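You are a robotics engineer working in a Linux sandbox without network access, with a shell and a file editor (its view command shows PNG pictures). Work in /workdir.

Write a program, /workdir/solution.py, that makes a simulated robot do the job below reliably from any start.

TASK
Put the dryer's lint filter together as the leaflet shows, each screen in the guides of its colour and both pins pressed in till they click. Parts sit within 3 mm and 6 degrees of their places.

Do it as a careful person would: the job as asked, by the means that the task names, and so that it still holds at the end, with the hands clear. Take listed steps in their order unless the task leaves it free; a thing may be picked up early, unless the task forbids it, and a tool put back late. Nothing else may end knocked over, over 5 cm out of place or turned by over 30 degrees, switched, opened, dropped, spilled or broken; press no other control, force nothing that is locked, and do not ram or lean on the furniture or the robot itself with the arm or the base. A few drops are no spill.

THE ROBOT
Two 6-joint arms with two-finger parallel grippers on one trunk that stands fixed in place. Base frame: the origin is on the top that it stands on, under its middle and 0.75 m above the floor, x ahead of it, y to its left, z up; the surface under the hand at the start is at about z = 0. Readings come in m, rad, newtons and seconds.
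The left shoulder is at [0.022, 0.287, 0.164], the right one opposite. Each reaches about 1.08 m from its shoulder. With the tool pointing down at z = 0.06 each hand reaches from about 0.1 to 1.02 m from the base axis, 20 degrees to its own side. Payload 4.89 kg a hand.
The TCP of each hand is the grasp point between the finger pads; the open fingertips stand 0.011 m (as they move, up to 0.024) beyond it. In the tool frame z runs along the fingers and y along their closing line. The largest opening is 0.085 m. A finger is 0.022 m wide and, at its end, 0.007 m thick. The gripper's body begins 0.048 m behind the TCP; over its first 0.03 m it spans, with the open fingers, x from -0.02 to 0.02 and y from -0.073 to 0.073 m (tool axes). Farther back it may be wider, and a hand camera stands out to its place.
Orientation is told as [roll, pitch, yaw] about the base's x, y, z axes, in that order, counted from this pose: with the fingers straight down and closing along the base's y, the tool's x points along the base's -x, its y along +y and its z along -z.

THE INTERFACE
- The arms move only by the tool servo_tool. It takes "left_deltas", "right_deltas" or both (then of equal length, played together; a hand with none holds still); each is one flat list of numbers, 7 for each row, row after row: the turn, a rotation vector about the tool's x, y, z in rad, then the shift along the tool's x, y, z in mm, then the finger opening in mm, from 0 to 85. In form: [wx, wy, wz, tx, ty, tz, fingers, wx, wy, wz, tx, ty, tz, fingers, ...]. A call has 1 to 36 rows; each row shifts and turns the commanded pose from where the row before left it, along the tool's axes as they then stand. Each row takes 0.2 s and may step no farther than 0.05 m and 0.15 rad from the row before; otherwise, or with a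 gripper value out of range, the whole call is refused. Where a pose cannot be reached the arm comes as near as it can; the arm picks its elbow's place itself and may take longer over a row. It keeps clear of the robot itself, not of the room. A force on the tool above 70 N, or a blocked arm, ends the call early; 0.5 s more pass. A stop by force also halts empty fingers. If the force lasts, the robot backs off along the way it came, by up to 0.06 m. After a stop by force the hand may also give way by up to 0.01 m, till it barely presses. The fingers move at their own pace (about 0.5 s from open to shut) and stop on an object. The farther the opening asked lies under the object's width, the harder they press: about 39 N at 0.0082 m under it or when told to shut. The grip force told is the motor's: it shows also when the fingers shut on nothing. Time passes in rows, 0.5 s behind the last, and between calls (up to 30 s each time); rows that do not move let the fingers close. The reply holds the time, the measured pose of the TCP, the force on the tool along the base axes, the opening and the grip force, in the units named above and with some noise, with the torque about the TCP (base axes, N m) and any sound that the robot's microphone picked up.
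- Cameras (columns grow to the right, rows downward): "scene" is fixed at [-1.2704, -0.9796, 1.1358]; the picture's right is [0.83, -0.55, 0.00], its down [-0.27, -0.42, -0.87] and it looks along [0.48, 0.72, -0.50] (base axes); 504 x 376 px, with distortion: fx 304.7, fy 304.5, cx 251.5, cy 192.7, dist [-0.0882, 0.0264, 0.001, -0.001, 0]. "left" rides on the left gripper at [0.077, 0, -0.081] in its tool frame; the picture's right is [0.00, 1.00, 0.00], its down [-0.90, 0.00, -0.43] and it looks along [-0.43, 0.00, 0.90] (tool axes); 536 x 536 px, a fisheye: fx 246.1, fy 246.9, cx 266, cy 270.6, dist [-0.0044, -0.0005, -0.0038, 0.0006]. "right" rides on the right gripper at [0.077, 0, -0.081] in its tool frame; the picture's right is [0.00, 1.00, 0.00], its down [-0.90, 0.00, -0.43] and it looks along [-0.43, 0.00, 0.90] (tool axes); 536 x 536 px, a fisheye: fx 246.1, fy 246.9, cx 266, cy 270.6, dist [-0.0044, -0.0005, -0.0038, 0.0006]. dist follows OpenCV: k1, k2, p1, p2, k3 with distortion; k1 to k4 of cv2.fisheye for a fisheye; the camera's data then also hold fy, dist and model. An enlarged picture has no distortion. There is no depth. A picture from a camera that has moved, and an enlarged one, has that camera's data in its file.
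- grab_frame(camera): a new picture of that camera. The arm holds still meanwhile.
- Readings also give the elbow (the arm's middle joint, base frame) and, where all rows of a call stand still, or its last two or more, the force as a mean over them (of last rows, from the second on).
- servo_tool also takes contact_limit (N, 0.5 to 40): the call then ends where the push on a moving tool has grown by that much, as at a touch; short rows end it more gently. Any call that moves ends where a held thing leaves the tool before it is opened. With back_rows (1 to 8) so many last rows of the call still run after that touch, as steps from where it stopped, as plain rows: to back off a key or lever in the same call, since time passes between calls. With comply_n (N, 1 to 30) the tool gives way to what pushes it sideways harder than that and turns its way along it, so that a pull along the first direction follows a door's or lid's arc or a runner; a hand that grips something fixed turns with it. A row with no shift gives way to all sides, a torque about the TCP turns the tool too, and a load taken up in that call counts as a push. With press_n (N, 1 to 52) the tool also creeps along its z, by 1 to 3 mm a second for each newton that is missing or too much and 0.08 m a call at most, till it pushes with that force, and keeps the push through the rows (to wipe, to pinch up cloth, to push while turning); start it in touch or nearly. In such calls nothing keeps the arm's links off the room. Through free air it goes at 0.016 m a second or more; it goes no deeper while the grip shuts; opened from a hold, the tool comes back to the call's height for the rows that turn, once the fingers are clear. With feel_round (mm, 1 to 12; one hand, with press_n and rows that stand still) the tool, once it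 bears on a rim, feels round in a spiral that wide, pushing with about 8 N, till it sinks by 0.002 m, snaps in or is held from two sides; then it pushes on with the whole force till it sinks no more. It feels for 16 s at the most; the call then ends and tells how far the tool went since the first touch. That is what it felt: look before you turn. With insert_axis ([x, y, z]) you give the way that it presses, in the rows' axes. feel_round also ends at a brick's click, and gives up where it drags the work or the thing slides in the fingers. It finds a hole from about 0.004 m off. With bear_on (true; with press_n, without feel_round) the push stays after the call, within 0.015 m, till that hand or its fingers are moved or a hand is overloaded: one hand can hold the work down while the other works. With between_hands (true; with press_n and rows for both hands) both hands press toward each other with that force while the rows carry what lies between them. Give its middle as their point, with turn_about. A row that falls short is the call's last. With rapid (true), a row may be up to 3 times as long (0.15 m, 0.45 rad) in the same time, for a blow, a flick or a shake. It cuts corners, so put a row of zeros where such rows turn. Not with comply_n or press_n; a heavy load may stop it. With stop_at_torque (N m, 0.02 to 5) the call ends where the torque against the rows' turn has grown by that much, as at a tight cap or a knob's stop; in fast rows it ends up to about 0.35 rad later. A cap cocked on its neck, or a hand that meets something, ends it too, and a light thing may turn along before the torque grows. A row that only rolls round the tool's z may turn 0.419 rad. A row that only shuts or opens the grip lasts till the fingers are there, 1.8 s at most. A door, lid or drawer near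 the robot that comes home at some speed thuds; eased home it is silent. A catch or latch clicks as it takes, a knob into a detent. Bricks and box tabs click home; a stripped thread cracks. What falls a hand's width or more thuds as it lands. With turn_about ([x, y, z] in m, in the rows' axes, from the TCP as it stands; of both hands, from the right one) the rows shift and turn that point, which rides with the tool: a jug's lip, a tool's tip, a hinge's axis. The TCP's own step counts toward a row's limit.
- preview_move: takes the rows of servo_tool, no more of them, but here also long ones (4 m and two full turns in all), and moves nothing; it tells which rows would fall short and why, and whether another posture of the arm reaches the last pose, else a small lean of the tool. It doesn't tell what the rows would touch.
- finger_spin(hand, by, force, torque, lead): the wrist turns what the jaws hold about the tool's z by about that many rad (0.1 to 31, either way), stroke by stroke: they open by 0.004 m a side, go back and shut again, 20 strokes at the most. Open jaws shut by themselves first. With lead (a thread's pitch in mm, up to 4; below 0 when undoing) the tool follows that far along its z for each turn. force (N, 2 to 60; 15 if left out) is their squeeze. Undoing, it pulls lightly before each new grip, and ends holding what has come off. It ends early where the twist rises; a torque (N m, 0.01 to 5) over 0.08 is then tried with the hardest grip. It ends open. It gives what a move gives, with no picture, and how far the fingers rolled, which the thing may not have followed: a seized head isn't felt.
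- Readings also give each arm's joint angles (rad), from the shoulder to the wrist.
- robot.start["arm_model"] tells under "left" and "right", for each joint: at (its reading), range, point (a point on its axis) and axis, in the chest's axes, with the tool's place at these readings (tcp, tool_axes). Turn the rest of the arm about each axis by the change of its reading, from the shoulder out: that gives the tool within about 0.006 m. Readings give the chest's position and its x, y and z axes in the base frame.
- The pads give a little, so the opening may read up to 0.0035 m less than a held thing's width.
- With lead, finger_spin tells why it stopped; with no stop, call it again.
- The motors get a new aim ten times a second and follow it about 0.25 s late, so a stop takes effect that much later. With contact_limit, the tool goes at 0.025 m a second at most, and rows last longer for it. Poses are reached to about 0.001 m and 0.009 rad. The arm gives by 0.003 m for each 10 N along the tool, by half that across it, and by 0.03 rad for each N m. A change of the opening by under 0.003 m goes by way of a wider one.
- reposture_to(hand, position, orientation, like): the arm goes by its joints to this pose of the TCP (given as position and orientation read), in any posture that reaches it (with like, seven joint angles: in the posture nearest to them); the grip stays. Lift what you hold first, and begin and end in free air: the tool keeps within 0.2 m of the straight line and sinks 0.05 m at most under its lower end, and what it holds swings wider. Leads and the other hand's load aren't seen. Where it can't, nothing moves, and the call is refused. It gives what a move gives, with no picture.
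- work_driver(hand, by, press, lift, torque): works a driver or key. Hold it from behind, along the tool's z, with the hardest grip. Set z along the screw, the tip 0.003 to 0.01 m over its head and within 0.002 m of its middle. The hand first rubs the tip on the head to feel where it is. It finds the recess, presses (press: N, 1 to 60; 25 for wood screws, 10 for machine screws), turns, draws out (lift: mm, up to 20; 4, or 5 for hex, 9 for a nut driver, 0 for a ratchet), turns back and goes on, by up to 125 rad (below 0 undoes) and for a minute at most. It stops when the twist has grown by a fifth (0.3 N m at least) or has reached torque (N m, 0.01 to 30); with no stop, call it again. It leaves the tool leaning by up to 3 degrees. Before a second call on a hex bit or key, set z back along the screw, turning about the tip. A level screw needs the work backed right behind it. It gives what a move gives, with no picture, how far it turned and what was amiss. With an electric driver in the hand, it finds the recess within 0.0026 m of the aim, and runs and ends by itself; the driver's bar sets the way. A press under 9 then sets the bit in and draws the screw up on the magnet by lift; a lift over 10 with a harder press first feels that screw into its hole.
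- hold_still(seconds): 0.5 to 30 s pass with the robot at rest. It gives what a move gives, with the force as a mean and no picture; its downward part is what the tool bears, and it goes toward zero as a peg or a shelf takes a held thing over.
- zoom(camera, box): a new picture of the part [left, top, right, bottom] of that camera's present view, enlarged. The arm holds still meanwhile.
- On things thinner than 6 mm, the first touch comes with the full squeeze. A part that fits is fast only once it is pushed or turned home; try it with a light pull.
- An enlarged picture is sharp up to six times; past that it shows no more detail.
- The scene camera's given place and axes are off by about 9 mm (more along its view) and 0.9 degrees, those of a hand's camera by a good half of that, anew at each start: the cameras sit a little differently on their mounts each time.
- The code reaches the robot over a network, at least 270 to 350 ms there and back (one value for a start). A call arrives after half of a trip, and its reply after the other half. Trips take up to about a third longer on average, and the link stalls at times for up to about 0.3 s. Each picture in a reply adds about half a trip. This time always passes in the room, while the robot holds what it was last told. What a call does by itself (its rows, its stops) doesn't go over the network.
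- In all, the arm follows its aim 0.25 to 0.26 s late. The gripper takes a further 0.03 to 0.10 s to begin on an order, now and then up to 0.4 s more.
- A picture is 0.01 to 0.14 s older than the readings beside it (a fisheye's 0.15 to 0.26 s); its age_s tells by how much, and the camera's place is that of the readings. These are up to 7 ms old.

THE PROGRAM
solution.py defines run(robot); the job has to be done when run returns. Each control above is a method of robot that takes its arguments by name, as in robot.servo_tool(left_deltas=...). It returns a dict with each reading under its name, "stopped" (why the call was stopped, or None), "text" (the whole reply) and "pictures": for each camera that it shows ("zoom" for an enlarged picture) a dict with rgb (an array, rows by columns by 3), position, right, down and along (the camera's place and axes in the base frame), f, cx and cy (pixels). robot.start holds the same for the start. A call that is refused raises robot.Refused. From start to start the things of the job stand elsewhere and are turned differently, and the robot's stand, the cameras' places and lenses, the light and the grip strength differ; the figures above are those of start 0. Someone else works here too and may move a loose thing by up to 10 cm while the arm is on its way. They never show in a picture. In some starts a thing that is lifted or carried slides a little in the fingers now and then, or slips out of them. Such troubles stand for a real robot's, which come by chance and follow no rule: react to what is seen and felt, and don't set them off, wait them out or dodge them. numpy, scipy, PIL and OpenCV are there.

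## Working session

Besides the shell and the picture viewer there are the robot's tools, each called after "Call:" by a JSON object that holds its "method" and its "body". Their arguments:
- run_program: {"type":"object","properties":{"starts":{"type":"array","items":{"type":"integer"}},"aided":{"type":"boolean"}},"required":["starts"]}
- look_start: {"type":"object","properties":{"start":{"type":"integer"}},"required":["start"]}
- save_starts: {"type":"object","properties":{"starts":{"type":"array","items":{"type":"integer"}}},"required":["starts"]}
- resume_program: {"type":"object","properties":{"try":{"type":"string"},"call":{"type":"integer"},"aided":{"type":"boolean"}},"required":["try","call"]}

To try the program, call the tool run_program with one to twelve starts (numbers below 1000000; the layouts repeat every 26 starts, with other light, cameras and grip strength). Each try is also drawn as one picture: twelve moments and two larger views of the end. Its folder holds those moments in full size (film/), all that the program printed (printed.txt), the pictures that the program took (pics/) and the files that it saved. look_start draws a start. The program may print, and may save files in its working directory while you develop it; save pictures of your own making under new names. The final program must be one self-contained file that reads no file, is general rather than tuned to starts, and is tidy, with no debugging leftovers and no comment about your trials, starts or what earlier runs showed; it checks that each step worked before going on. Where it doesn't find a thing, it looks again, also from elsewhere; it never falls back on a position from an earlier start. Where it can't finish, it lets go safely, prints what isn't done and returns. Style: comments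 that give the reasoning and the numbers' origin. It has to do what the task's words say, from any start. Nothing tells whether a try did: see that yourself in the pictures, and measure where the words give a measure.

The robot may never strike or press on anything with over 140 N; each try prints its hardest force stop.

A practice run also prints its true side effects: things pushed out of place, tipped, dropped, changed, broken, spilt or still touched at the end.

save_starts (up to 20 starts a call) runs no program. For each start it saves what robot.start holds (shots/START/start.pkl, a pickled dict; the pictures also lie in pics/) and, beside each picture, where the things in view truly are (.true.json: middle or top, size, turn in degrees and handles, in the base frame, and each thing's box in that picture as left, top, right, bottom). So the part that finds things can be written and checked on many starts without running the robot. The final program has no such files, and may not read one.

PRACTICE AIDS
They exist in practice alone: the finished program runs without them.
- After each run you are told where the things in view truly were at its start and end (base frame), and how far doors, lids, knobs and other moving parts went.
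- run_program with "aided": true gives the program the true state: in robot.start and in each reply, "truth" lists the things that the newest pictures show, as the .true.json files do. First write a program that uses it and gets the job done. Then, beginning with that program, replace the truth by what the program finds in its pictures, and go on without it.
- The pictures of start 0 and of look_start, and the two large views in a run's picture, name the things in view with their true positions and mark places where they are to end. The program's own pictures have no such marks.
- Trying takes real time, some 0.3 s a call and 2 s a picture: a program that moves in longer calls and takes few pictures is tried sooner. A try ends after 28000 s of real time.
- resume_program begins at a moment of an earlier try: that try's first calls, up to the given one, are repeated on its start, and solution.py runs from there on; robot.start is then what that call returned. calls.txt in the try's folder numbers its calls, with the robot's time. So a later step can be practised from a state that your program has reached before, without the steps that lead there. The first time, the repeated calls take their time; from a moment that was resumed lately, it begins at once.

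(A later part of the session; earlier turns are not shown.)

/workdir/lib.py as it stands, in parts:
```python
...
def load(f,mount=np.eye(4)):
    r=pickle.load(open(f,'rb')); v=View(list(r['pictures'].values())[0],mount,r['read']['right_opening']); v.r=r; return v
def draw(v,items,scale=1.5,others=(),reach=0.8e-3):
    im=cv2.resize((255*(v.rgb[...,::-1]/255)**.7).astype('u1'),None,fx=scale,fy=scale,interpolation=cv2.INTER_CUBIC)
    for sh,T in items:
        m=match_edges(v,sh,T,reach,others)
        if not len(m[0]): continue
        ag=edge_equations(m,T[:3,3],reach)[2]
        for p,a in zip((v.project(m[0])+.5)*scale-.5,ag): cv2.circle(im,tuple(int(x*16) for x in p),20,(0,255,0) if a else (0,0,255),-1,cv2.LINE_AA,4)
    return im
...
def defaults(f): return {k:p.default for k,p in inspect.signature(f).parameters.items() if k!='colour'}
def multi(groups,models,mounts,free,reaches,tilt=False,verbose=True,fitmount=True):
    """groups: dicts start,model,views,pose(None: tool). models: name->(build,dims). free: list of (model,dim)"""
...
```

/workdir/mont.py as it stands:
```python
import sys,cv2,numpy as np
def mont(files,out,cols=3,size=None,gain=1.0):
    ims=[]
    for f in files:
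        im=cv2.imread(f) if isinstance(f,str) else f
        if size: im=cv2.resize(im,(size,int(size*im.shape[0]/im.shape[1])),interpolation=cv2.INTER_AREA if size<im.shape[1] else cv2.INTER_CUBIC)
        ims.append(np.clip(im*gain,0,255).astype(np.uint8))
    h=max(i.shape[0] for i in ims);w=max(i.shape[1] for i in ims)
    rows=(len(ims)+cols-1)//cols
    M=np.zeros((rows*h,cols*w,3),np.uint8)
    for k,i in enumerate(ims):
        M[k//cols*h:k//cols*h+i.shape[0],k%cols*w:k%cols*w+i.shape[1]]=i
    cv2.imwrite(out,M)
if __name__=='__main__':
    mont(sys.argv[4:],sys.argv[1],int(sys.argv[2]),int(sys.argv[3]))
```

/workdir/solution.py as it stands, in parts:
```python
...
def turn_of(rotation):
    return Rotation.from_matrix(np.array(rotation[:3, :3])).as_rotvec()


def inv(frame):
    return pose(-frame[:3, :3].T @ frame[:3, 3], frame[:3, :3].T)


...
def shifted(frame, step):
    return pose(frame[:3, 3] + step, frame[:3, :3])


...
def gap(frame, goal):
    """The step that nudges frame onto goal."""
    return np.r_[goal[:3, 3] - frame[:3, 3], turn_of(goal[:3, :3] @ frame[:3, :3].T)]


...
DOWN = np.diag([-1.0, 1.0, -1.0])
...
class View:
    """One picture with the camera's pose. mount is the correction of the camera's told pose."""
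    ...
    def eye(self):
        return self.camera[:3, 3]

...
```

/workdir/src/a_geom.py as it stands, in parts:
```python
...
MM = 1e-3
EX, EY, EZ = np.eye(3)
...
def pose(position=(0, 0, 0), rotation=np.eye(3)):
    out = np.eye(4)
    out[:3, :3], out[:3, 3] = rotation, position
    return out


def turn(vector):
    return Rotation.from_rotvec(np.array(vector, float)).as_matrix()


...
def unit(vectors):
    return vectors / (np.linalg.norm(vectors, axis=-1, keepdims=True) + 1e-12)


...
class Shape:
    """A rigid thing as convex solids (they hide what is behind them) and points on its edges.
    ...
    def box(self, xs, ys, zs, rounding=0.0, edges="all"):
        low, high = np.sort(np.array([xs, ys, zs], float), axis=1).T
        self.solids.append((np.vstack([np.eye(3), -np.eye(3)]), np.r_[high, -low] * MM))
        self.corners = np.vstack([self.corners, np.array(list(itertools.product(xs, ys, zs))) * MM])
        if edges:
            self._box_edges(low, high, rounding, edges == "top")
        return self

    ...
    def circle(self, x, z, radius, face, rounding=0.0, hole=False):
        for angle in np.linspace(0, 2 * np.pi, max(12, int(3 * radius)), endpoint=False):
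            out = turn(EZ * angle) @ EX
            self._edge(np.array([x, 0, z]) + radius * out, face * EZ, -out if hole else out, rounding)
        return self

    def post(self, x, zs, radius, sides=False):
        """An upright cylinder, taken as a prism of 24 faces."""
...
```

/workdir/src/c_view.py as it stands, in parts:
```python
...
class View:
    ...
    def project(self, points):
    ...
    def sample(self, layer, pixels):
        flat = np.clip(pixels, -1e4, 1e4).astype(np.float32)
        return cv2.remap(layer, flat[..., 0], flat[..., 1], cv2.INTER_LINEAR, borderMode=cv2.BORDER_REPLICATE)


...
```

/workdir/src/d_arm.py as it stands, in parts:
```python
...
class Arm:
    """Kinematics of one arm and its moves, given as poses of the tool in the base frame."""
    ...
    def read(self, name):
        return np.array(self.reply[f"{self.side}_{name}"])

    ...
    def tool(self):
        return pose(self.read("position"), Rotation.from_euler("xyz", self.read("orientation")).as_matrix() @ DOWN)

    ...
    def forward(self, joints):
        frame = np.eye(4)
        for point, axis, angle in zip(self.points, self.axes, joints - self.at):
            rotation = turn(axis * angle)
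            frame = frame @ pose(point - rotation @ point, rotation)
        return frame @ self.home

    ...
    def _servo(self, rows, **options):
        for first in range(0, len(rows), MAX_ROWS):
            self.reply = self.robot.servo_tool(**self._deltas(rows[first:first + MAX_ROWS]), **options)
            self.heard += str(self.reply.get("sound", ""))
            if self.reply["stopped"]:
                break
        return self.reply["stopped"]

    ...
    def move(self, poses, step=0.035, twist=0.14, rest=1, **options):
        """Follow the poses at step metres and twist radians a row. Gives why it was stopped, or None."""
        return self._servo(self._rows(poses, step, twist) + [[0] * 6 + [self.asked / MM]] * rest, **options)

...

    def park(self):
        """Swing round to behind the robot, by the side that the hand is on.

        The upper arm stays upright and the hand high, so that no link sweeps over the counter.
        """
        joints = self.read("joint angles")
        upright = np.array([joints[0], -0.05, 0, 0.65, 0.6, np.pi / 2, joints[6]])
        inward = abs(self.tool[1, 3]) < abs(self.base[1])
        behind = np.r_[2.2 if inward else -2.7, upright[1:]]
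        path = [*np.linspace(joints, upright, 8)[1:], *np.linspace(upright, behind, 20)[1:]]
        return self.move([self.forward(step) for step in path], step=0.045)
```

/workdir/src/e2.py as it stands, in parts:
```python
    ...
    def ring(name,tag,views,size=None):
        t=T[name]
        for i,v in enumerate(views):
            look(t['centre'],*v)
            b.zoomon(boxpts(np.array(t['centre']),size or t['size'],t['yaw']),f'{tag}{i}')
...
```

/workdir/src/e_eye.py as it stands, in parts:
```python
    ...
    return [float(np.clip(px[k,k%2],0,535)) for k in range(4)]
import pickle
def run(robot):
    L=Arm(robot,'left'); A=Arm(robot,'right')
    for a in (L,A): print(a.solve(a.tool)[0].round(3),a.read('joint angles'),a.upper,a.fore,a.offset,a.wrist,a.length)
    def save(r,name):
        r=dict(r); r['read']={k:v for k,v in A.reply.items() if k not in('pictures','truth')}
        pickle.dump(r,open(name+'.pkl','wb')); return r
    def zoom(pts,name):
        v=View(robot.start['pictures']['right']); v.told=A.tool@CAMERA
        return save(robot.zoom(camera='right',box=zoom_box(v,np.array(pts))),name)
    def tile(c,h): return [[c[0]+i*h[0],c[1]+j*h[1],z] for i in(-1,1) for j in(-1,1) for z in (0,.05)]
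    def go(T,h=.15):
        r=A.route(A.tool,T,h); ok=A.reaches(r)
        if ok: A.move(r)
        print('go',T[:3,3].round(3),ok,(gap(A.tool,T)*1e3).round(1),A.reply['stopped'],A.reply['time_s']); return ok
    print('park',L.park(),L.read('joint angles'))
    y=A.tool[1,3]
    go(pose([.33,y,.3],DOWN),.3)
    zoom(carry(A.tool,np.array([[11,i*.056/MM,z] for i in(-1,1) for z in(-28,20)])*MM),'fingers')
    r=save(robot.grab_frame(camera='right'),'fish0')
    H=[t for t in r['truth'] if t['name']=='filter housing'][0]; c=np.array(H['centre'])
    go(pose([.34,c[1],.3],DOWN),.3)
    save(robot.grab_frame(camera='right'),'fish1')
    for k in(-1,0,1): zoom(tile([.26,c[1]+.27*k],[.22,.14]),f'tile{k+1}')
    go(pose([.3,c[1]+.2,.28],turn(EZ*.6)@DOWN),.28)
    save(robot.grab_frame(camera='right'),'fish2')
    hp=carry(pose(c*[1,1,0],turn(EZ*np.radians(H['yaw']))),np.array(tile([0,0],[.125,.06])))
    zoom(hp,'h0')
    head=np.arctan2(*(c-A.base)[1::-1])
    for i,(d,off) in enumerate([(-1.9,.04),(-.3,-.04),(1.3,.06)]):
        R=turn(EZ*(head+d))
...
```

View /workdir/v/a.png

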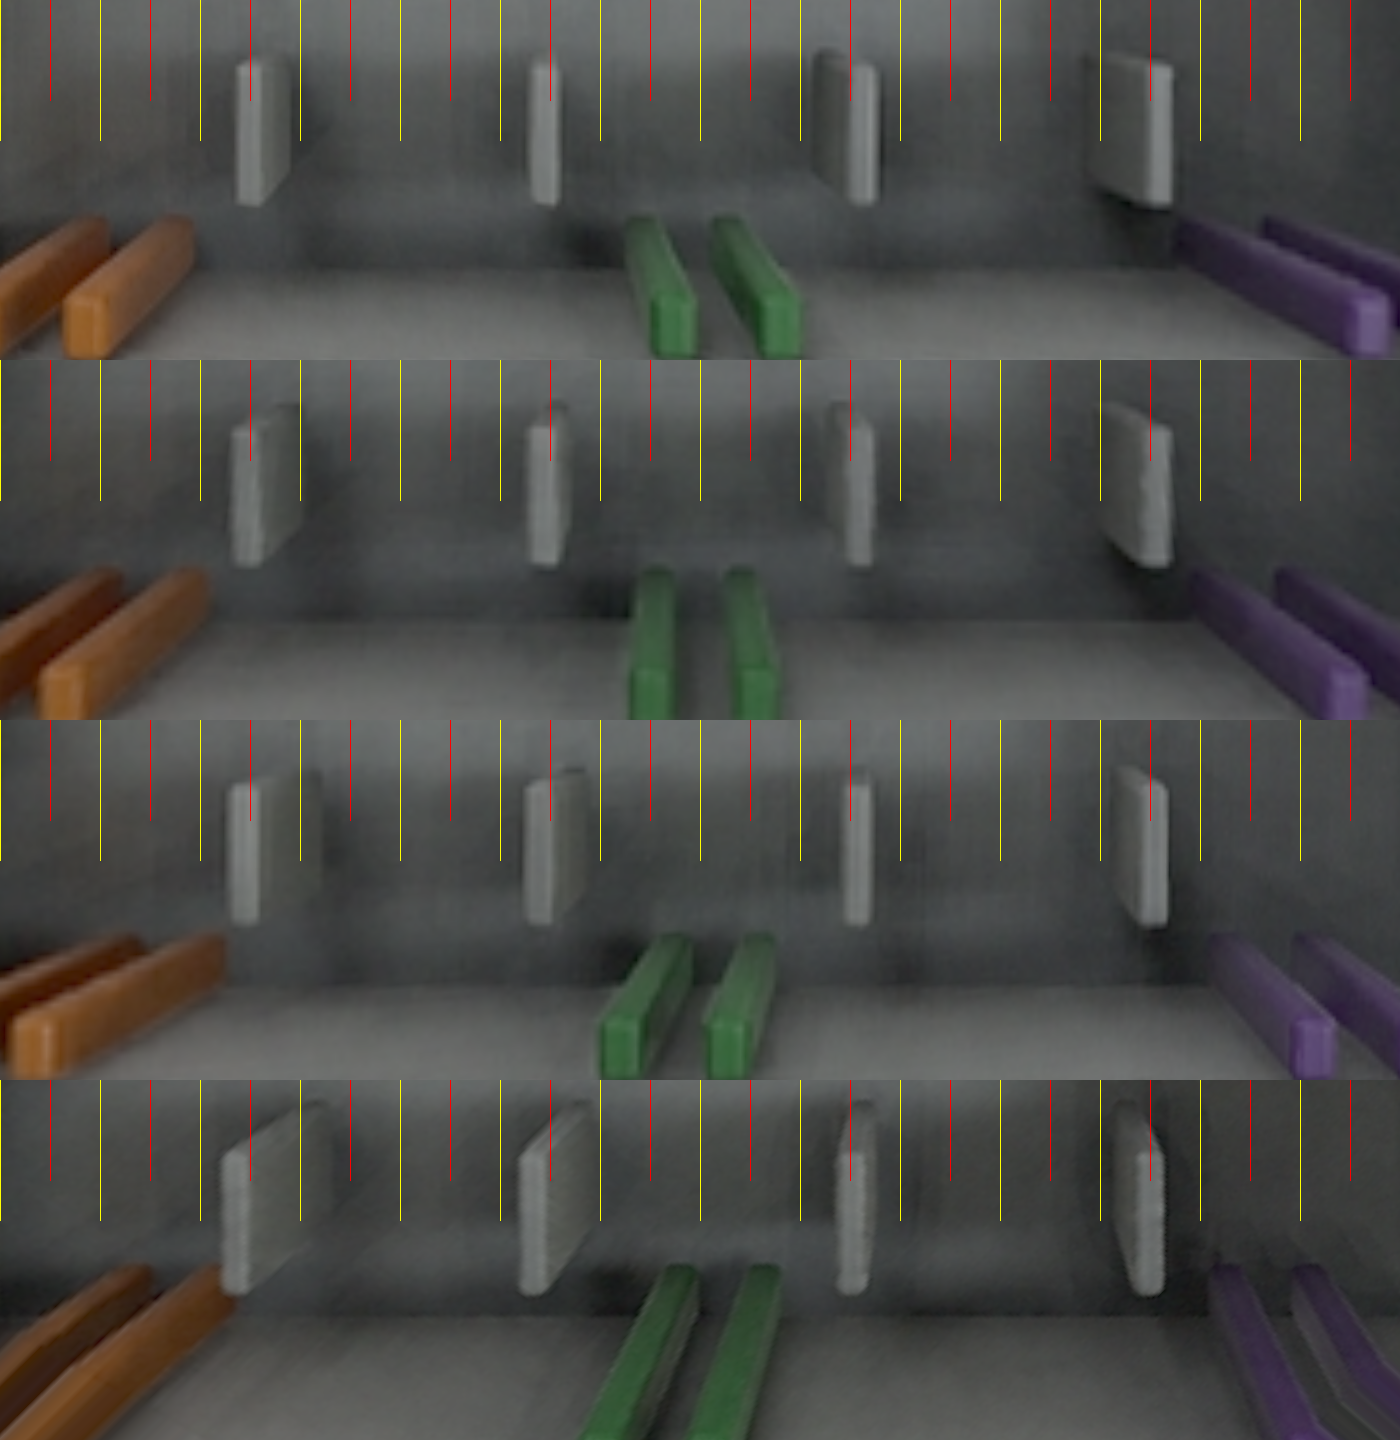

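```bash
cd /workdir && cat > t11.py <<'E'
from lib import *
M,_,P=pickle.load(open('mall.pkl','rb'));M={18:M[18]}
L=lambda p:[load(f,M[18]) for f in sorted(glob.glob(f'runs/005_start18/{p}.pkl'))]
P=lambda x,y,z,a:pose([x,y,z],turn(EZ*np.radians(a)))
def cover(x=89.1,y=49.1,h=29.1,hx=35,hy=7,ht=47,bx=106,br=12.1,hr=5.4,lz=6,l0=0):
    s=Shape().box((-x,x),(-y,y),(0,h),.5).box((-hx,hx),(-hy,hy),(h,ht),2,'top')
    for k in(-1,1): s.post(k*bx,(l0,lz),br).circle(k*bx,lz,br,1).circle(k*bx,lz,hr,1,hole=True)
    return s
def seal(x=92.5,y=52.5,h=6,bx=7,by=7): return Shape('black').ring((-x,x),(-y,y),(0,h),(bx,by,0),.8)
def screen(y=39,z=31,t=2,by=6,bz=6,colour='orange'): return Shape(colour).ring((-t,t),(-y,y),(-z,z),(0,by,bz),.7)
def foam(x=12.1,y=39,z=30.1): return Shape('blue').box((-x,x),(-y,y),(-z,z),2.5)
ims=[]
for b,p,T in((cover,'c?',P(.378,-.245,.008,-88)),(seal,'r?',P(.248,-.249,.02,-88)),(screen,'[st]?',P(.365,.198,.039,-90)),(foam,'f?',P(.12,.135,.03,-29))):
    D=defaults(b);g=dict(start=18,model='m',views=L(p),pose=T)
    multi([g],{'m':(b,D)},M,[],(2,2,1.5,1),fitmount=False,verbose=False)
    multi([g],{'m':(b,D)},M,[('m',k) for k in D],(2,2,1.5,1,1,.8,.8,.6),fitmount=False)
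    if b is cover: ims+=[draw(v,[(b(**D),g['pose'])],1) for v in g['views'][1:4]]
    if b is seal: ims+=[draw(g['views'][1],[(b(**D),g['pose'])],1)]
for v in L('p?'):
    t=[t for t in v.r['truth'] if t['name']=='locking pin']; c=min((np.array(x['centre']) for x in t),key=lambda c:np.linalg.norm(v.project(c)-268)); print(c,v.eye-c)
    side=unit(np.cross(v.eye-c,EZ));U,Z=np.meshgrid(np.arange(-26.8,26.8,.1),np.arange(46.8,-6.8,-.1))
    im=(255*(v.sample(v.rgb,v.project(c-.02*EZ+(U[...,None]*side+Z[...,None]*EZ)*MM))[...,::-1]/255)**.6).astype('u1').copy()
    for z in range(0,45,5): cv2.line(im,(0,468-10*z),(130,468-10*z),(0,255,255),1)
    ims.append(im)
mont(ims,'v/a.png',3)
E
python3 t11.py
```

```text
rms 0.693185478241515
18 m [0.98 0.93 0.91 0.91] [ 0.3776 -0.2444  0.008   0.      0.     -1.5442]
m x=89.16, y=49.04, h=28.74, hx=34.85, hy=7.03, ht=45.33, bx=106.22, br=12.27, hr=5.36, lz=5.49, l0=0.00
rms 0.6817453469898728
18 m [0.96 0.92 0.94] [ 0.2476 -0.249   0.02    0.      0.     -1.5438]
m x=92.62, y=52.45, h=5.68, bx=7.36, by=7.27
rms 0.7790994143937618
18 m [0.69 0.74 0.74] [ 0.3648  0.1986  0.039  -0.     -0.     -1.5755]
m y=39.29, z=32.11, t=1.62, by=5.46, bz=8.89
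rms 0.447646274338171
18 m [1. 1.] [ 0.12    0.1359  0.03    0.      0.     -0.5078]
m x=11.79, y=38.71, z=29.93
[0.364 0.161 0.02 ] [-0.0044 -0.0771  0.2046]
[0.364 0.161 0.02 ] [-0.0165  0.0824  0.2142]
```

View /workdir/v/a.png

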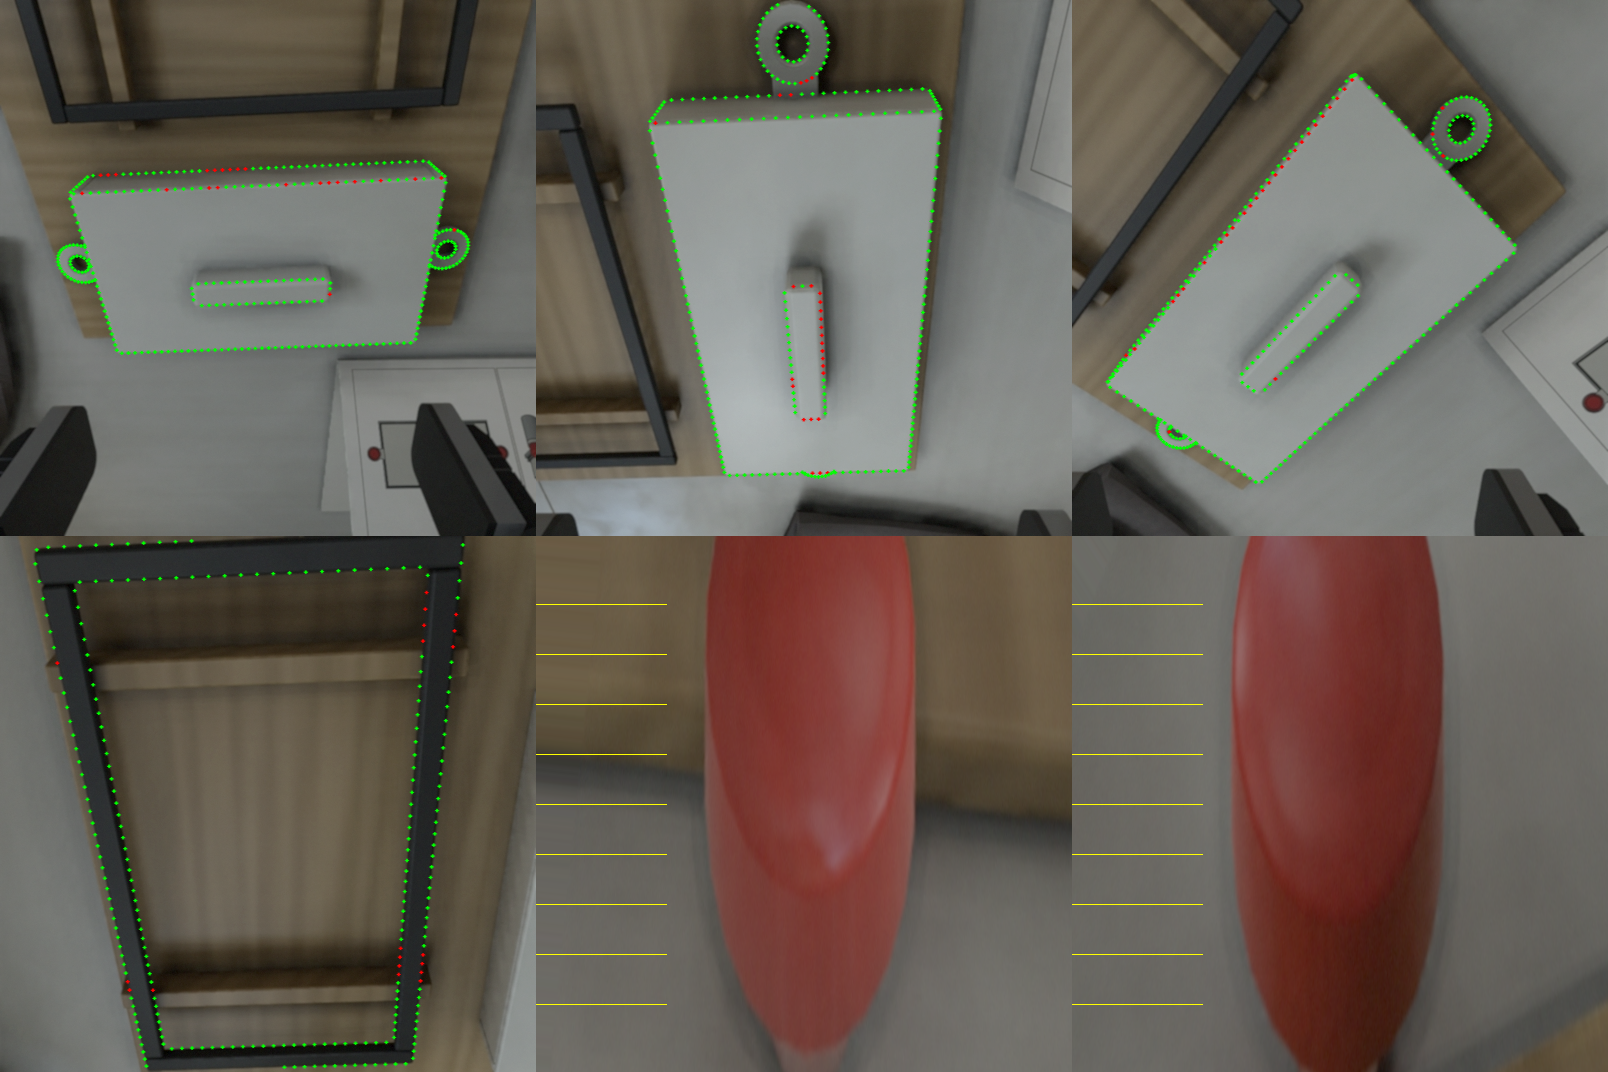

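```bash
cd /workdir && python3 - <<'E'
s=open('src/d_arm.py').read()
i=s.index('    def park(self):')
s=s[:i]+'''    def park(self):
        """Swing round to behind the robot, by the side that the hand is on.

        The hand starts in free air, but furniture may stand close in front. So the arm first turns
        away as it is, and only then draws itself up, which keeps its links off the counter.
        """
        joints = self.read("joint angles")
        way = 1 if abs(self.tool[1, 3]) < abs(self.base[1]) else -1
        pitch = 0.6 if joints[5] > 0 else 0.8
        upright = np.array([0, -0.05, 0, pitch + 0.05, joints[4] + pitch - joints[1] - joints[3], *joints[5:]])
        swing = np.eye(7)[0]
        # An upper arm that leans far back would swing to the front, so it is raised before any turn.
        early = 0.0 if joints[1] < -1 else 0.35
        stations = [joints, joints + swing * way * early, upright + swing * (joints[0] + way * 2.7 * early),
                    upright + swing * (2.2 if way > 0 else -2.7)]
        path = [step for pair in zip(stations, stations[1:]) for step in np.linspace(*pair, 9)[1:]]
        return self.move([self.forward(step) for step in path], step=0.045)


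'''
open('src/d_arm.py','w').write(s)
e=open('src/e_eye.py').read()
e=e[:e.index('import pickle')]+'''
def run(robot):
    L=Arm(robot,'left'); A=Arm(robot,'right')
    print(L.read('joint angles'),A.read('joint angles'))
    print('park',L.park(),L.read('joint angles'),L.tool[:3,3],L.reply.get('hardest press of base, trunk or arm so far'))
    if abs(L.at[0]-0.276)>1e-3: return
    cmd=A.tool.copy()
    def rows(goal,step):
        nonlocal cmd
        shift,spin=goal[:3,3]-cmd[:3,3],turn_of(inv(cmd)@goal);n=int(np.ceil(max(np.linalg.norm(shift)/step,np.linalg.norm(spin)/.14)-1e-9));out=[]
        for k in range(n): out.append([*spin/n,*(cmd[:3,:3]@turn(spin*k/n)).T@shift/n/MM,85])
        cmd=goal;return out
    def do(goal,step=.03,rest=1,**o):
        t=A.reply['time_s'];A._servo(rows(goal,step)+[[0]*6+[85]]*rest,**o)
        v=View(robot.zoom(camera='right',box=[200,200,300,300])['pictures']['zoom'])
        print((gap(goal,A.tool)*1e3).round(1),(gap(goal,v.tool)*1e3).round(1),A.read('wrist_force'),round(A.reply['time_s']-t,1),A.reply['stopped'])
    np.set_printoptions(suppress=True)
    do(pose([.3,-.1,.2],DOWN));do(cmd);do(cmd,rest=4)
    for d in([.3,0,0],[.3,0,0],[.3,0,0],[-.5,0,0],[0,.5,0],[0,-1,0],[0,0,-2],[0,0,-10],[0,0,-30]): do(shifted(cmd,np.array(d)*MM))
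    do(shifted(cmd,[0,0,-.01]),.002,contact_limit=3);do(shifted(cmd,[0,0,-.02]),.004,contact_limit=3)
    do(pose([.3,.1,.2],turn(EZ*1)@DOWN));do(cmd);do(shifted(cmd,[0,0,-.05]));do(shifted(cmd,[0,0,-.02]),.004,contact_limit=2)
'''
open('src/e3.py','w').write(e)
E
cat src/{a_geom,b_parts,c_view,d_arm,e3}.py > solution.py; ls shots
```

```text
0
1
10
1012
11
12
12345
13
14
15
16
17
18
19
2
20
2024
21
22
23
24
25
29
3
3003
38
4
4015
41
45
48
5
50
5019
6
6022
7
777
8
888
9
999
```

Call:
{"method": "run_program", "body": {"starts": [0,3,12,19,24,38]}}

```text
start 0: the program ran to its end; ended at 44 s after 37 calls; force stops 0; side effects: none; picture: runs/008_start0/film.png
truly, at the start (base frame, m): filter housing middle [0.186, 0.017, 0.026], turned -55.0 degrees; orange mesh screen middle [0.365, 0.198, 0.039], turned -90.0 degrees; green mesh screen middle [0.365, 0.308, 0.039], turned -90.0 degrees; purple mesh screen middle [0.365, 0.253, 0.039], turned -90.0 degrees; filter foam block middle [0.383, 0.085, 0.03], turned -99.0 degrees; filter foam block middle [0.142, 0.272, 0.03], turned 26.0 degrees; seal frame middle [0.261, -0.254, 0.023], turned -90.0 degrees; filter cover middle [0.391, -0.254, 0.032], turned -90.0 degrees; locking pin middle [0.38, 0.035, 0.02], turned -115.0 degrees; locking pin middle [0.358, 0.152, 0.02], turned 55.0 degrees; lint filter leaflet middle [0.56, 0.018, 0.133], turned -90.0 degrees; lint filter parts board middle [0.31, 0.253, 0.017], turned -90.0 degrees; cream trolley middle [0.488, 0.525, 0.382], turned -90.0 degrees; trolley castor middle [0.307, 0.433, 0.028], turned to 0.0 degrees (shut 0.0, open 360.0); lint filter fittings board middle [0.325, -0.254, 0.01], turned -90.0 degrees; trolley wheel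 middle [0.302, 0.433, 0.015], turned to 0.0 degrees (shut 0.0, open 360.0)
truly, at the end (base frame, m): filter housing middle [0.186, 0.017, 0.026], turned -55.0 degrees; orange mesh screen middle [0.365, 0.198, 0.039], turned -90.0 degrees; green mesh screen middle [0.365, 0.308, 0.039], turned -90.0 degrees; purple mesh screen middle [0.365, 0.253, 0.039], turned -90.0 degrees; filter foam block middle [0.383, 0.085, 0.03], turned -99.0 degrees; filter foam block middle [0.142, 0.272, 0.03], turned 26.0 degrees; seal frame middle [0.261, -0.254, 0.023], turned -90.0 degrees; filter cover middle [0.391, -0.254, 0.032], turned -90.0 degrees; locking pin middle [0.38, 0.035, 0.02], turned -115.0 degrees; locking pin middle [0.358, 0.152, 0.02], turned 55.0 degrees; lint filter parts board middle [0.31, 0.253, 0.017], turned -90.0 degrees; lint filter leaflet middle [0.56, 0.018, 0.133], turned -90.0 degrees; trolley castor middle [0.307, 0.433, 0.028], turned to 0.0 degrees (shut 0.0, open 360.0); trolley wheel middle [0.302, 0.433, 0.015], turned to 0.0 degrees (shut 0.0, open 360.0); lint filter fittings board middle [0.325, -0.254, 0.01], turned -90.0 degrees; top white drawer unit drawer middle [0.169, -0.17, -0.111], slid to 0.0 (shut 0.0, open 0.475)
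truly, parts that move: trolley castor turns from 0 (shut) to 360 (open) degrees: 0 at the start, 0 to 0 on the way, 0 at the end; trolley wheel turns from 0 (shut) to 360 (open) degrees: 0 at the start, 0 to 0 on the way, 0 at the end; top white drawer unit drawer slides from 0 (shut) to 475 (open) mm: 0 at the start, 0 to 0 on the way, 0 at the end; second white drawer unit drawer slides from 0 (shut) to 475 (open) mm: 0 at the start, 0 to 0 on the way, 0 at the end
[ 0.276 -0.417  0.     1.927  1.511  1.571  0.276] [0.307 0.154 0.    1.55  1.705 1.569 0.307]
park None [ 2.203 -0.052  0.     0.651  0.599  1.569  0.279] [-0.2248  0.2581  0.6702] None
[ 0.8  0.1 -0.8  2.  -2.  -2. ] [ 1.6  0.1 -0.4  2.3 -0.1 -2. ] [ 1.  -0.1  0.6] 9.9 None
[ 1.   0.1 -0.7  2.  -0.  -2. ] [ 1.6  0.1 -0.4  2.1 -0.1 -1.9] [0.7 0.6 0.6] 1.6 None
[ 1.   0.1 -0.7  2.  -0.  -2. ] [ 1.6  0.1 -0.4  2.1 -0.1 -1.9] [-0.2 -0.6  0.4] 2.1 None
[ 0.7  0.1 -0.7  2.  -0.  -2. ] [ 1.3  0.1 -0.4  2.1 -0.  -1.9] [-0.1 -0.6 -0.1] 1.7 None
[ 0.4  0.1 -0.8  2.  -0.  -2. ] [ 1.   0.1 -0.4  2.1 -0.  -1.9] [ 0.7  0.5 -0.5] 1.7 None
[ 0.1  0.1 -0.7  2.  -0.  -2. ] [ 0.7  0.1 -0.4  2.1 -0.  -1.9] [-0.2 -0.4  0.9] 1.7 None
[ 0.6  0.1 -0.8  2.  -0.  -2. ] [ 1.2  0.1 -0.4  2.1 -0.  -1.9] [-0.3 -0.5  0.5] 1.7 None
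[ 0.2  1.  -0.8  2.  -2.   0. ] [ 1.2  0.7 -0.7  2.2 -0.1 -1.8] [0.4 1.2 0. ] 1.7 None
[0.7 0.7 0.4 2.  0.  0. ] [ 1.1  0.3  0.4  2.2 -0.2 -2. ] [ 0.3 -0.4 -0.2] 1.8 None
[0.6 0.7 0.4 2.  0.  0. ] [ 1.2  0.3  0.3  2.2 -0.3 -1.8] [ 1.4 -0.1 -0.5] 1.7 None
[ 0.4  0.3  0.4  2.  -2.   0. ] [ 1.1  0.7  0.6  2.1 -0.4 -1.6] [-0.1  0.7 -0.6] 1.8 None
[0.1 0.1 0.6 2.  0.  0. ] [ 0.8 -0.1  0.9  2.  -0.7 -1.6] [-0.9  0.1  0.1] 1.8 None
[0.6 0.7 0.1 2.  0.  0. ] [ 1.2  0.5  0.3  1.8 -0.5 -1.6] [ 2.   0.  -0.6] 2.5 None
[0.8 0.8 0.5 2.  0.  0. ] [ 1.4  0.8  0.6  2.4 -0.3 -1.5] [-1.2  0.2 -0.4] 2.5 None
[-0.2  0.2  0.6 -2.2  0.2  2. ] [ 0.4  0.5  0.7 -0.3 -1.2 -1.3] [ 0.6 -0.3 -0.3] 3.2 None
[-0.2  0.   0.7 -1.1 -1.7 -0. ] [ 0.4  0.3  0.7 -0.4 -1.2 -1.5] [ 0.8  0.7 -0.6] 1.6 None
[ 0.8  1.2  0.6 -1.1 -1.7 -0. ] [ 1.2  1.5  0.7 -0.7 -1.3 -1. ] [-0.1 -0.5 -0.4] 1.9 None
[ 0.5  0.7  0.3 -1.1 -1.7 -0. ] [ 1.   1.   0.5 -0.4 -1.  -1.2] [-1. -1.  0.] 2.5 None

start 3: the program ran to its end; ended at 8 s after 1 calls; force stops 0; side effects: none; picture: runs/008_start3/film.png
truly, at the start (base frame, m): filter housing middle [0.225, -0.029, 0.026], turned -14.0 degrees; orange mesh screen middle [0.365, 0.148, 0.039], turned -90.0 degrees; green mesh screen middle [0.365, 0.258, 0.039], turned -90.0 degrees; purple mesh screen middle [0.365, 0.203, 0.039], turned -90.0 degrees; filter foam block middle [0.502, 0.253, 0.03], turned 72.0 degrees; filter foam block middle [0.155, 0.288, 0.012], turned 131.0 degrees; seal frame middle [0.245, -0.295, 0.023], turned -87.0 degrees; filter cover middle [0.375, -0.288, 0.032], turned -87.0 degrees; locking pin middle [0.425, -0.009, 0.02], turned 26.0 degrees; locking pin middle [0.154, 0.119, 0.02], turned 107.0 degrees; small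 spray bottle trigger middle [0.57, 0.769, 0.18], turned to -0.0 degrees (shut 0.0, open 20.0); small spray bottle middle [0.58, 0.74, 0.112], turned -70.0 degrees; cream trolley middle [0.488, 0.475, 0.382], turned -90.0 degrees; lint roller middle [0.34, 0.67, 0.026], turned -6.0 degrees; lint filter leaflet middle [0.56, -0.032, 0.133], turned -90.0 degrees; iron plug middle [0.738, 0.84, 0.18], turned -90.0 degrees
truly, at the end (base frame, m): filter housing middle [0.225, -0.029, 0.026], turned -14.0 degrees; orange mesh screen middle [0.365, 0.148, 0.039], turned -90.0 degrees; green mesh screen middle [0.365, 0.258, 0.039], turned -90.0 degrees; purple mesh screen middle [0.365, 0.203, 0.039], turned -90.0 degrees; filter foam block middle [0.502, 0.253, 0.03], turned 72.0 degrees; filter foam block middle [0.155, 0.288, 0.012], turned 131.0 degrees; seal frame middle [0.245, -0.295, 0.023], turned -87.0 degrees; filter cover middle [0.375, -0.288, 0.032], turned -87.0 degrees; locking pin middle [0.425, -0.009, 0.02], turned 26.0 degrees; locking pin middle [0.154, 0.119, 0.02], turned 107.0 degrees; lint filter leaflet middle [0.56, -0.032, 0.133], turned -90.0 degrees
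truly, parts that move: small spray bottle trigger turns from 0 (shut) to 20 (open) degrees: -0 at the start, -0 to -0 on the way, -0 at the end
[-0.878  0.002  0.     1.761  1.763  1.571 -0.878] [0.302 0.14  0.    1.396 1.534 1.571 0.302]
park None [-2.702 -0.052  0.     0.651  0.593  1.573 -0.88 ] [-0.1519  0.6675  0.6699] None

start 12: the program ran to its end; ended at 7 s after 1 calls; force stops 0; side effects: none; picture: runs/008_start12/film.png
truly, at the start (base frame, m): filter housing middle [0.31, -0.029, 0.026], turned -172.0 degrees; orange mesh screen middle [0.368, 0.155, 0.039], turned -87.0 degrees; green mesh screen middle [0.362, 0.265, 0.039], turned -87.0 degrees; purple mesh screen middle [0.365, 0.21, 0.039], turned -87.0 degrees; filter foam block middle [0.264, 0.298, 0.037], turned 42.0 degrees; filter foam block middle [0.088, 0.158, 0.03], turned -49.0 degrees; seal frame middle [0.252, -0.326, 0.023], turned -87.0 degrees; filter cover middle [0.382, -0.32, 0.032], turned -87.0 degrees; locking pin middle [0.14, -0.097, 0.02], turned 175.0 degrees; locking pin middle [0.143, -0.017, 0.02], turned 155.0 degrees; lint filter leaflet middle [0.56, -0.032, 0.133], turned -90.0 degrees; cream trolley middle [0.488, 0.475, 0.382], turned -90.0 degrees; lint filter parts board middle [0.31, 0.207, 0.017], turned -87.0 degrees; lint filter fittings board middle [0.316, -0.323, 0.01], turned -87.0 degrees; trolley castor middle [0.307, 0.383, 0.028], turned to 0.0 degrees (shut 0.0, open 360.0); trolley wheel middle [0.302, 0.383, 0.015], turned to 0.0 degrees (shut 0.0, open 360.0)
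truly, at the end (base frame, m): filter housing middle [0.31, -0.029, 0.026], turned -172.0 degrees; orange mesh screen middle [0.368, 0.155, 0.039], turned -87.0 degrees; green mesh screen middle [0.362, 0.265, 0.039], turned -87.0 degrees; purple mesh screen middle [0.365, 0.21, 0.039], turned -87.0 degrees; filter foam block middle [0.264, 0.298, 0.037], turned 42.0 degrees; filter foam block middle [0.088, 0.158, 0.03], turned -49.0 degrees; seal frame middle [0.252, -0.326, 0.023], turned -87.0 degrees; filter cover middle [0.382, -0.32, 0.032], turned -87.0 degrees; locking pin middle [0.14, -0.097, 0.02], turned 175.0 degrees; locking pin middle [0.143, -0.017, 0.02], turned 155.0 degrees; lint filter leaflet middle [0.56, -0.032, 0.133], turned -90.0 degrees; lint filter fittings board middle [0.316, -0.323, 0.01], turned -87.0 degrees
truly, parts that move: trolley castor turns from 0 (shut) to 360 (open) degrees: 0 at the start, 0 to 0 on the way, 0 at the end; trolley wheel turns from 0 (shut) to 360 (open) degrees: 0 at the start, 0 to 0 on the way, 0 at the end
[ 0.386  0.197  0.     1.309  4.646 -1.571 -2.756] [0.255 0.101 0.    1.635 1.737 1.571 0.255]
park None [ 2.197 -0.051  0.     0.85   3.937 -1.571 -2.756] [-0.1411  0.3701  0.6199] None

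start 19: the program ran to its end; ended at 9 s after 2 calls; force stops 0; side effects: none; picture: runs/008_start19/film.png
truly, at the start (base frame, m): filter housing middle [0.242, -0.019, 0.026], turned -166.0 degrees; orange mesh screen middle [0.327, 0.197, 0.039], turned -88.0 degrees; green mesh screen middle [0.323, 0.307, 0.039], turned -88.0 degrees; purple mesh screen middle [0.325, 0.252, 0.039], turned -88.0 degrees; filter foam block middle [0.208, 0.311, 0.038], turned -88.0 degrees; filter foam block middle [0.131, 0.123, 0.03], turned 9.0 degrees; seal frame middle [0.194, -0.251, 0.023], turned -90.0 degrees; filter cover middle [0.324, -0.25, 0.032], turned -90.0 degrees; locking pin middle [0.084, 0.087, 0.02], turned 4.0 degrees; locking pin middle [0.103, 0.211, 0.02], turned 154.0 degrees; lint filter leaflet middle [0.51, 0.015, 0.133], turned -89.0 degrees; cream trolley middle [0.361, 0.646, 0.382], turned -95.0 degrees; lint filter parts board middle [0.27, 0.25, 0.017], turned -88.0 degrees; lint filter fittings board middle [0.258, -0.251, 0.01], turned -90.0 degrees; toy panda middle [0.635, 0.272, 0.05], turned -119.0 degrees; yellow toy chick middle [0.616, 0.341, 0.025], turned -84.0 degrees
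truly, at the end (base frame, m): filter housing middle [0.242, -0.019, 0.026], turned -166.0 degrees; orange mesh screen middle [0.327, 0.197, 0.039], turned -88.0 degrees; green mesh screen middle [0.323, 0.307, 0.039], turned -88.0 degrees; purple mesh screen middle [0.325, 0.252, 0.039], turned -88.0 degrees; filter foam block middle [0.208, 0.311, 0.038], turned -88.0 degrees; filter foam block middle [0.131, 0.123, 0.03], turned 9.0 degrees; seal frame middle [0.194, -0.251, 0.023], turned -90.0 degrees; filter cover middle [0.324, -0.25, 0.032], turned -90.0 degrees; locking pin middle [0.084, 0.087, 0.02], turned 4.0 degrees; locking pin middle [0.103, 0.211, 0.02], turned 154.0 degrees; lint filter leaflet middle [0.51, 0.015, 0.133], turned -89.0 degrees; lint filter fittings board middle [0.258, -0.251, 0.01], turned -90.0 degrees; toy panda middle [0.635, 0.272, 0.05], turned -119.0 degrees
[-0.129 -0.522  0.     1.911  1.389  1.571 -0.129] [0.456 0.086 0.    1.676 1.761 1.571 0.456]
park None [ 2.201 -0.04   0.     0.625  0.585  1.571 -0.131] [-0.2249  0.2571  0.6736] None

start 24: the program ran to its end; ended at 5 s after 1 calls; force stops 0; side effects: none; picture: runs/008_start24/film.png
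truly, at the start (base frame, m): filter housing middle [0.278, -0.376, 0.026], turned -49.0 degrees; orange mesh screen middle [0.365, -0.202, 0.039], turned -90.0 degrees; green mesh screen middle [0.365, -0.092, 0.039], turned -90.0 degrees; purple mesh screen middle [0.365, -0.147, 0.039], turned -90.0 degrees; filter foam block middle [0.09, -0.077, 0.03], turned -49.0 degrees; filter foam block middle [0.026, -0.256, 0.03], turned -166.0 degrees; seal frame middle [0.261, -0.654, 0.023], turned -90.0 degrees; filter cover middle [0.391, -0.654, 0.032], turned -90.0 degrees; locking pin middle [0.449, -0.061, 0.02], turned 67.0 degrees; small spray bottle trigger middle [0.57, 0.419, 0.18], turned to -0.0 degrees (shut 0.0, open 20.0); iron plug middle [0.738, 0.49, 0.18], turned -90.0 degrees; small spray bottle middle [0.58, 0.39, 0.112], turned -70.0 degrees; lint filter leaflet middle [0.56, -0.382, 0.133], turned -90.0 degrees; iron cord middle [0.696, 0.539, 0.036]; pen pot middle [0.67, 0.31, 0.049], turned -90.0 degrees; iron heat dial middle [0.625, 0.735, 0.084], turned to 0.0 degrees (shut 0.0, open 270.0)
truly, at the end (base frame, m): filter housing middle [0.278, -0.376, 0.026], turned -49.0 degrees; orange mesh screen middle [0.365, -0.202, 0.039], turned -90.0 degrees; green mesh screen middle [0.365, -0.092, 0.039], turned -90.0 degrees; purple mesh screen middle [0.365, -0.147, 0.039], turned -90.0 degrees; filter foam block middle [0.09, -0.077, 0.03], turned -49.0 degrees; filter foam block middle [0.026, -0.256, 0.03], turned -166.0 degrees; seal frame middle [0.261, -0.654, 0.023], turned -90.0 degrees; filter cover middle [0.391, -0.654, 0.032], turned -90.0 degrees; locking pin middle [0.449, -0.061, 0.02], turned 67.0 degrees; lint filter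 leaflet middle [0.56, -0.382, 0.133], turned -90.0 degrees; green toy stand middle [0.684, -0.115, 0.009], turned -87.0 degrees; yellow toy chick middle [0.672, -0.05, 0.025], turned -80.0 degrees; trolley castor middle [0.651, 0.033, 0.028], turned to 10.9 degrees (shut 0.0, open 360.0); trolley wheel middle [0.646, 0.032, 0.015], turned to 37.1 degrees (shut 0.0, open 360.0); purple toy tulip middle [0.722, -0.002, 0.02], turned -81.0 degrees; make-up stand leaflet middle [0.569, 0.74, 1.003], turned -90.0 degrees
truly, parts that move: small spray bottle trigger turns from 0 (shut) to 20 (open) degrees: -0 at the start, -0 to -0 on the way, -0 at the end; iron heat dial turns from 0 (shut) to 270 (open) degrees: 0 at the start, 0 to 0 on the way, 0 at the end; trolley castor turns from 0 (shut) to 360 (open) degrees: 10.9 at the start, 10.9 to 10.9 on the way, 10.9 at the end; trolley wheel turns from 0 (shut) to 360 (open) degrees: 37.1 at the start, 37.1 to 37.1 on the way, 37.1 at the end
[-0.358  0.14   0.     1.613  1.752  1.571 -0.358] [0.007 0.255 0.    1.473 1.728 1.571 0.007]
park stopped in row 20 (left hand): the arm was blocked (hand on something outside); the commanded pose is now the measured one [-1.096  0.009  0.     1.004  1.     1.569 -0.36 ] [0.3774 0.744  0.5536] 33 N

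start 38: the program ran to its end; ended at 6 s after 2 calls; force stops 0; side effects: trolley was pushed out of place; trolley is still touched; picture: runs/008_start38/film.png
truly, at the start (base frame, m): filter housing middle [0.31, -0.029, 0.026], turned -172.0 degrees; orange mesh screen middle [0.368, 0.155, 0.039], turned -87.0 degrees; green mesh screen middle [0.362, 0.265, 0.039], turned -87.0 degrees; purple mesh screen middle [0.365, 0.21, 0.039], turned -87.0 degrees; filter foam block middle [0.264, 0.298, 0.037], turned 42.0 degrees; filter foam block middle [0.088, 0.158, 0.03], turned -49.0 degrees; seal frame middle [0.252, -0.326, 0.023], turned -87.0 degrees; filter cover middle [0.382, -0.32, 0.032], turned -87.0 degrees; locking pin middle [0.14, -0.097, 0.02], turned 175.0 degrees; locking pin middle [0.143, -0.017, 0.02], turned 155.0 degrees; lint filter leaflet middle [0.56, -0.032, 0.133], turned -90.0 degrees; cream trolley middle [0.488, 0.475, 0.382], turned -90.0 degrees; lint filter parts board middle [0.31, 0.207, 0.017], turned -87.0 degrees; trolley wheel middle [0.302, 0.383, 0.015], turned to 0.0 degrees (shut 0.0, open 360.0); lint filter fittings board middle [0.316, -0.323, 0.01], turned -87.0 degrees
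truly, at the end (base frame, m): filter housing middle [0.31, -0.029, 0.026], turned -172.0 degrees; orange mesh screen middle [0.368, 0.155, 0.039], turned -87.0 degrees; green mesh screen middle [0.362, 0.265, 0.039], turned -87.0 degrees; purple mesh screen middle [0.365, 0.21, 0.039], turned -87.0 degrees; filter foam block middle [0.264, 0.298, 0.037], turned 42.0 degrees; filter foam block middle [0.088, 0.158, 0.03], turned -49.0 degrees; seal frame middle [0.252, -0.326, 0.023], turned -87.0 degrees; filter cover middle [0.382, -0.32, 0.032], turned -87.0 degrees; locking pin middle [0.14, -0.097, 0.02], turned 175.0 degrees; locking pin middle [0.143, -0.017, 0.02], turned 155.0 degrees; lint filter leaflet middle [0.56, -0.032, 0.133], turned -90.0 degrees; cream trolley middle [0.553, 0.464, 0.386], turned -92.0 degrees; lint filter fittings board middle [0.316, -0.323, 0.01], turned -87.0 degrees
truly, parts that move: trolley wheel turns from 0 (shut) to 360 (open) degrees: 0 at the start, 0 to 0 on the way, 0 at the end
[-2.072 -1.45   0.     1.424 -0.028  1.571 -2.072] [0.204 0.038 0.    1.614 1.655 1.569 0.206]
park stopped in row 7 (left hand): the arm was blocked (hand on something outside); the commanded pose is now the measured one [-0.654 -0.15   0.     0.777  0.637  1.581 -1.346] [0.3533 0.4792 0.6608] None
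```

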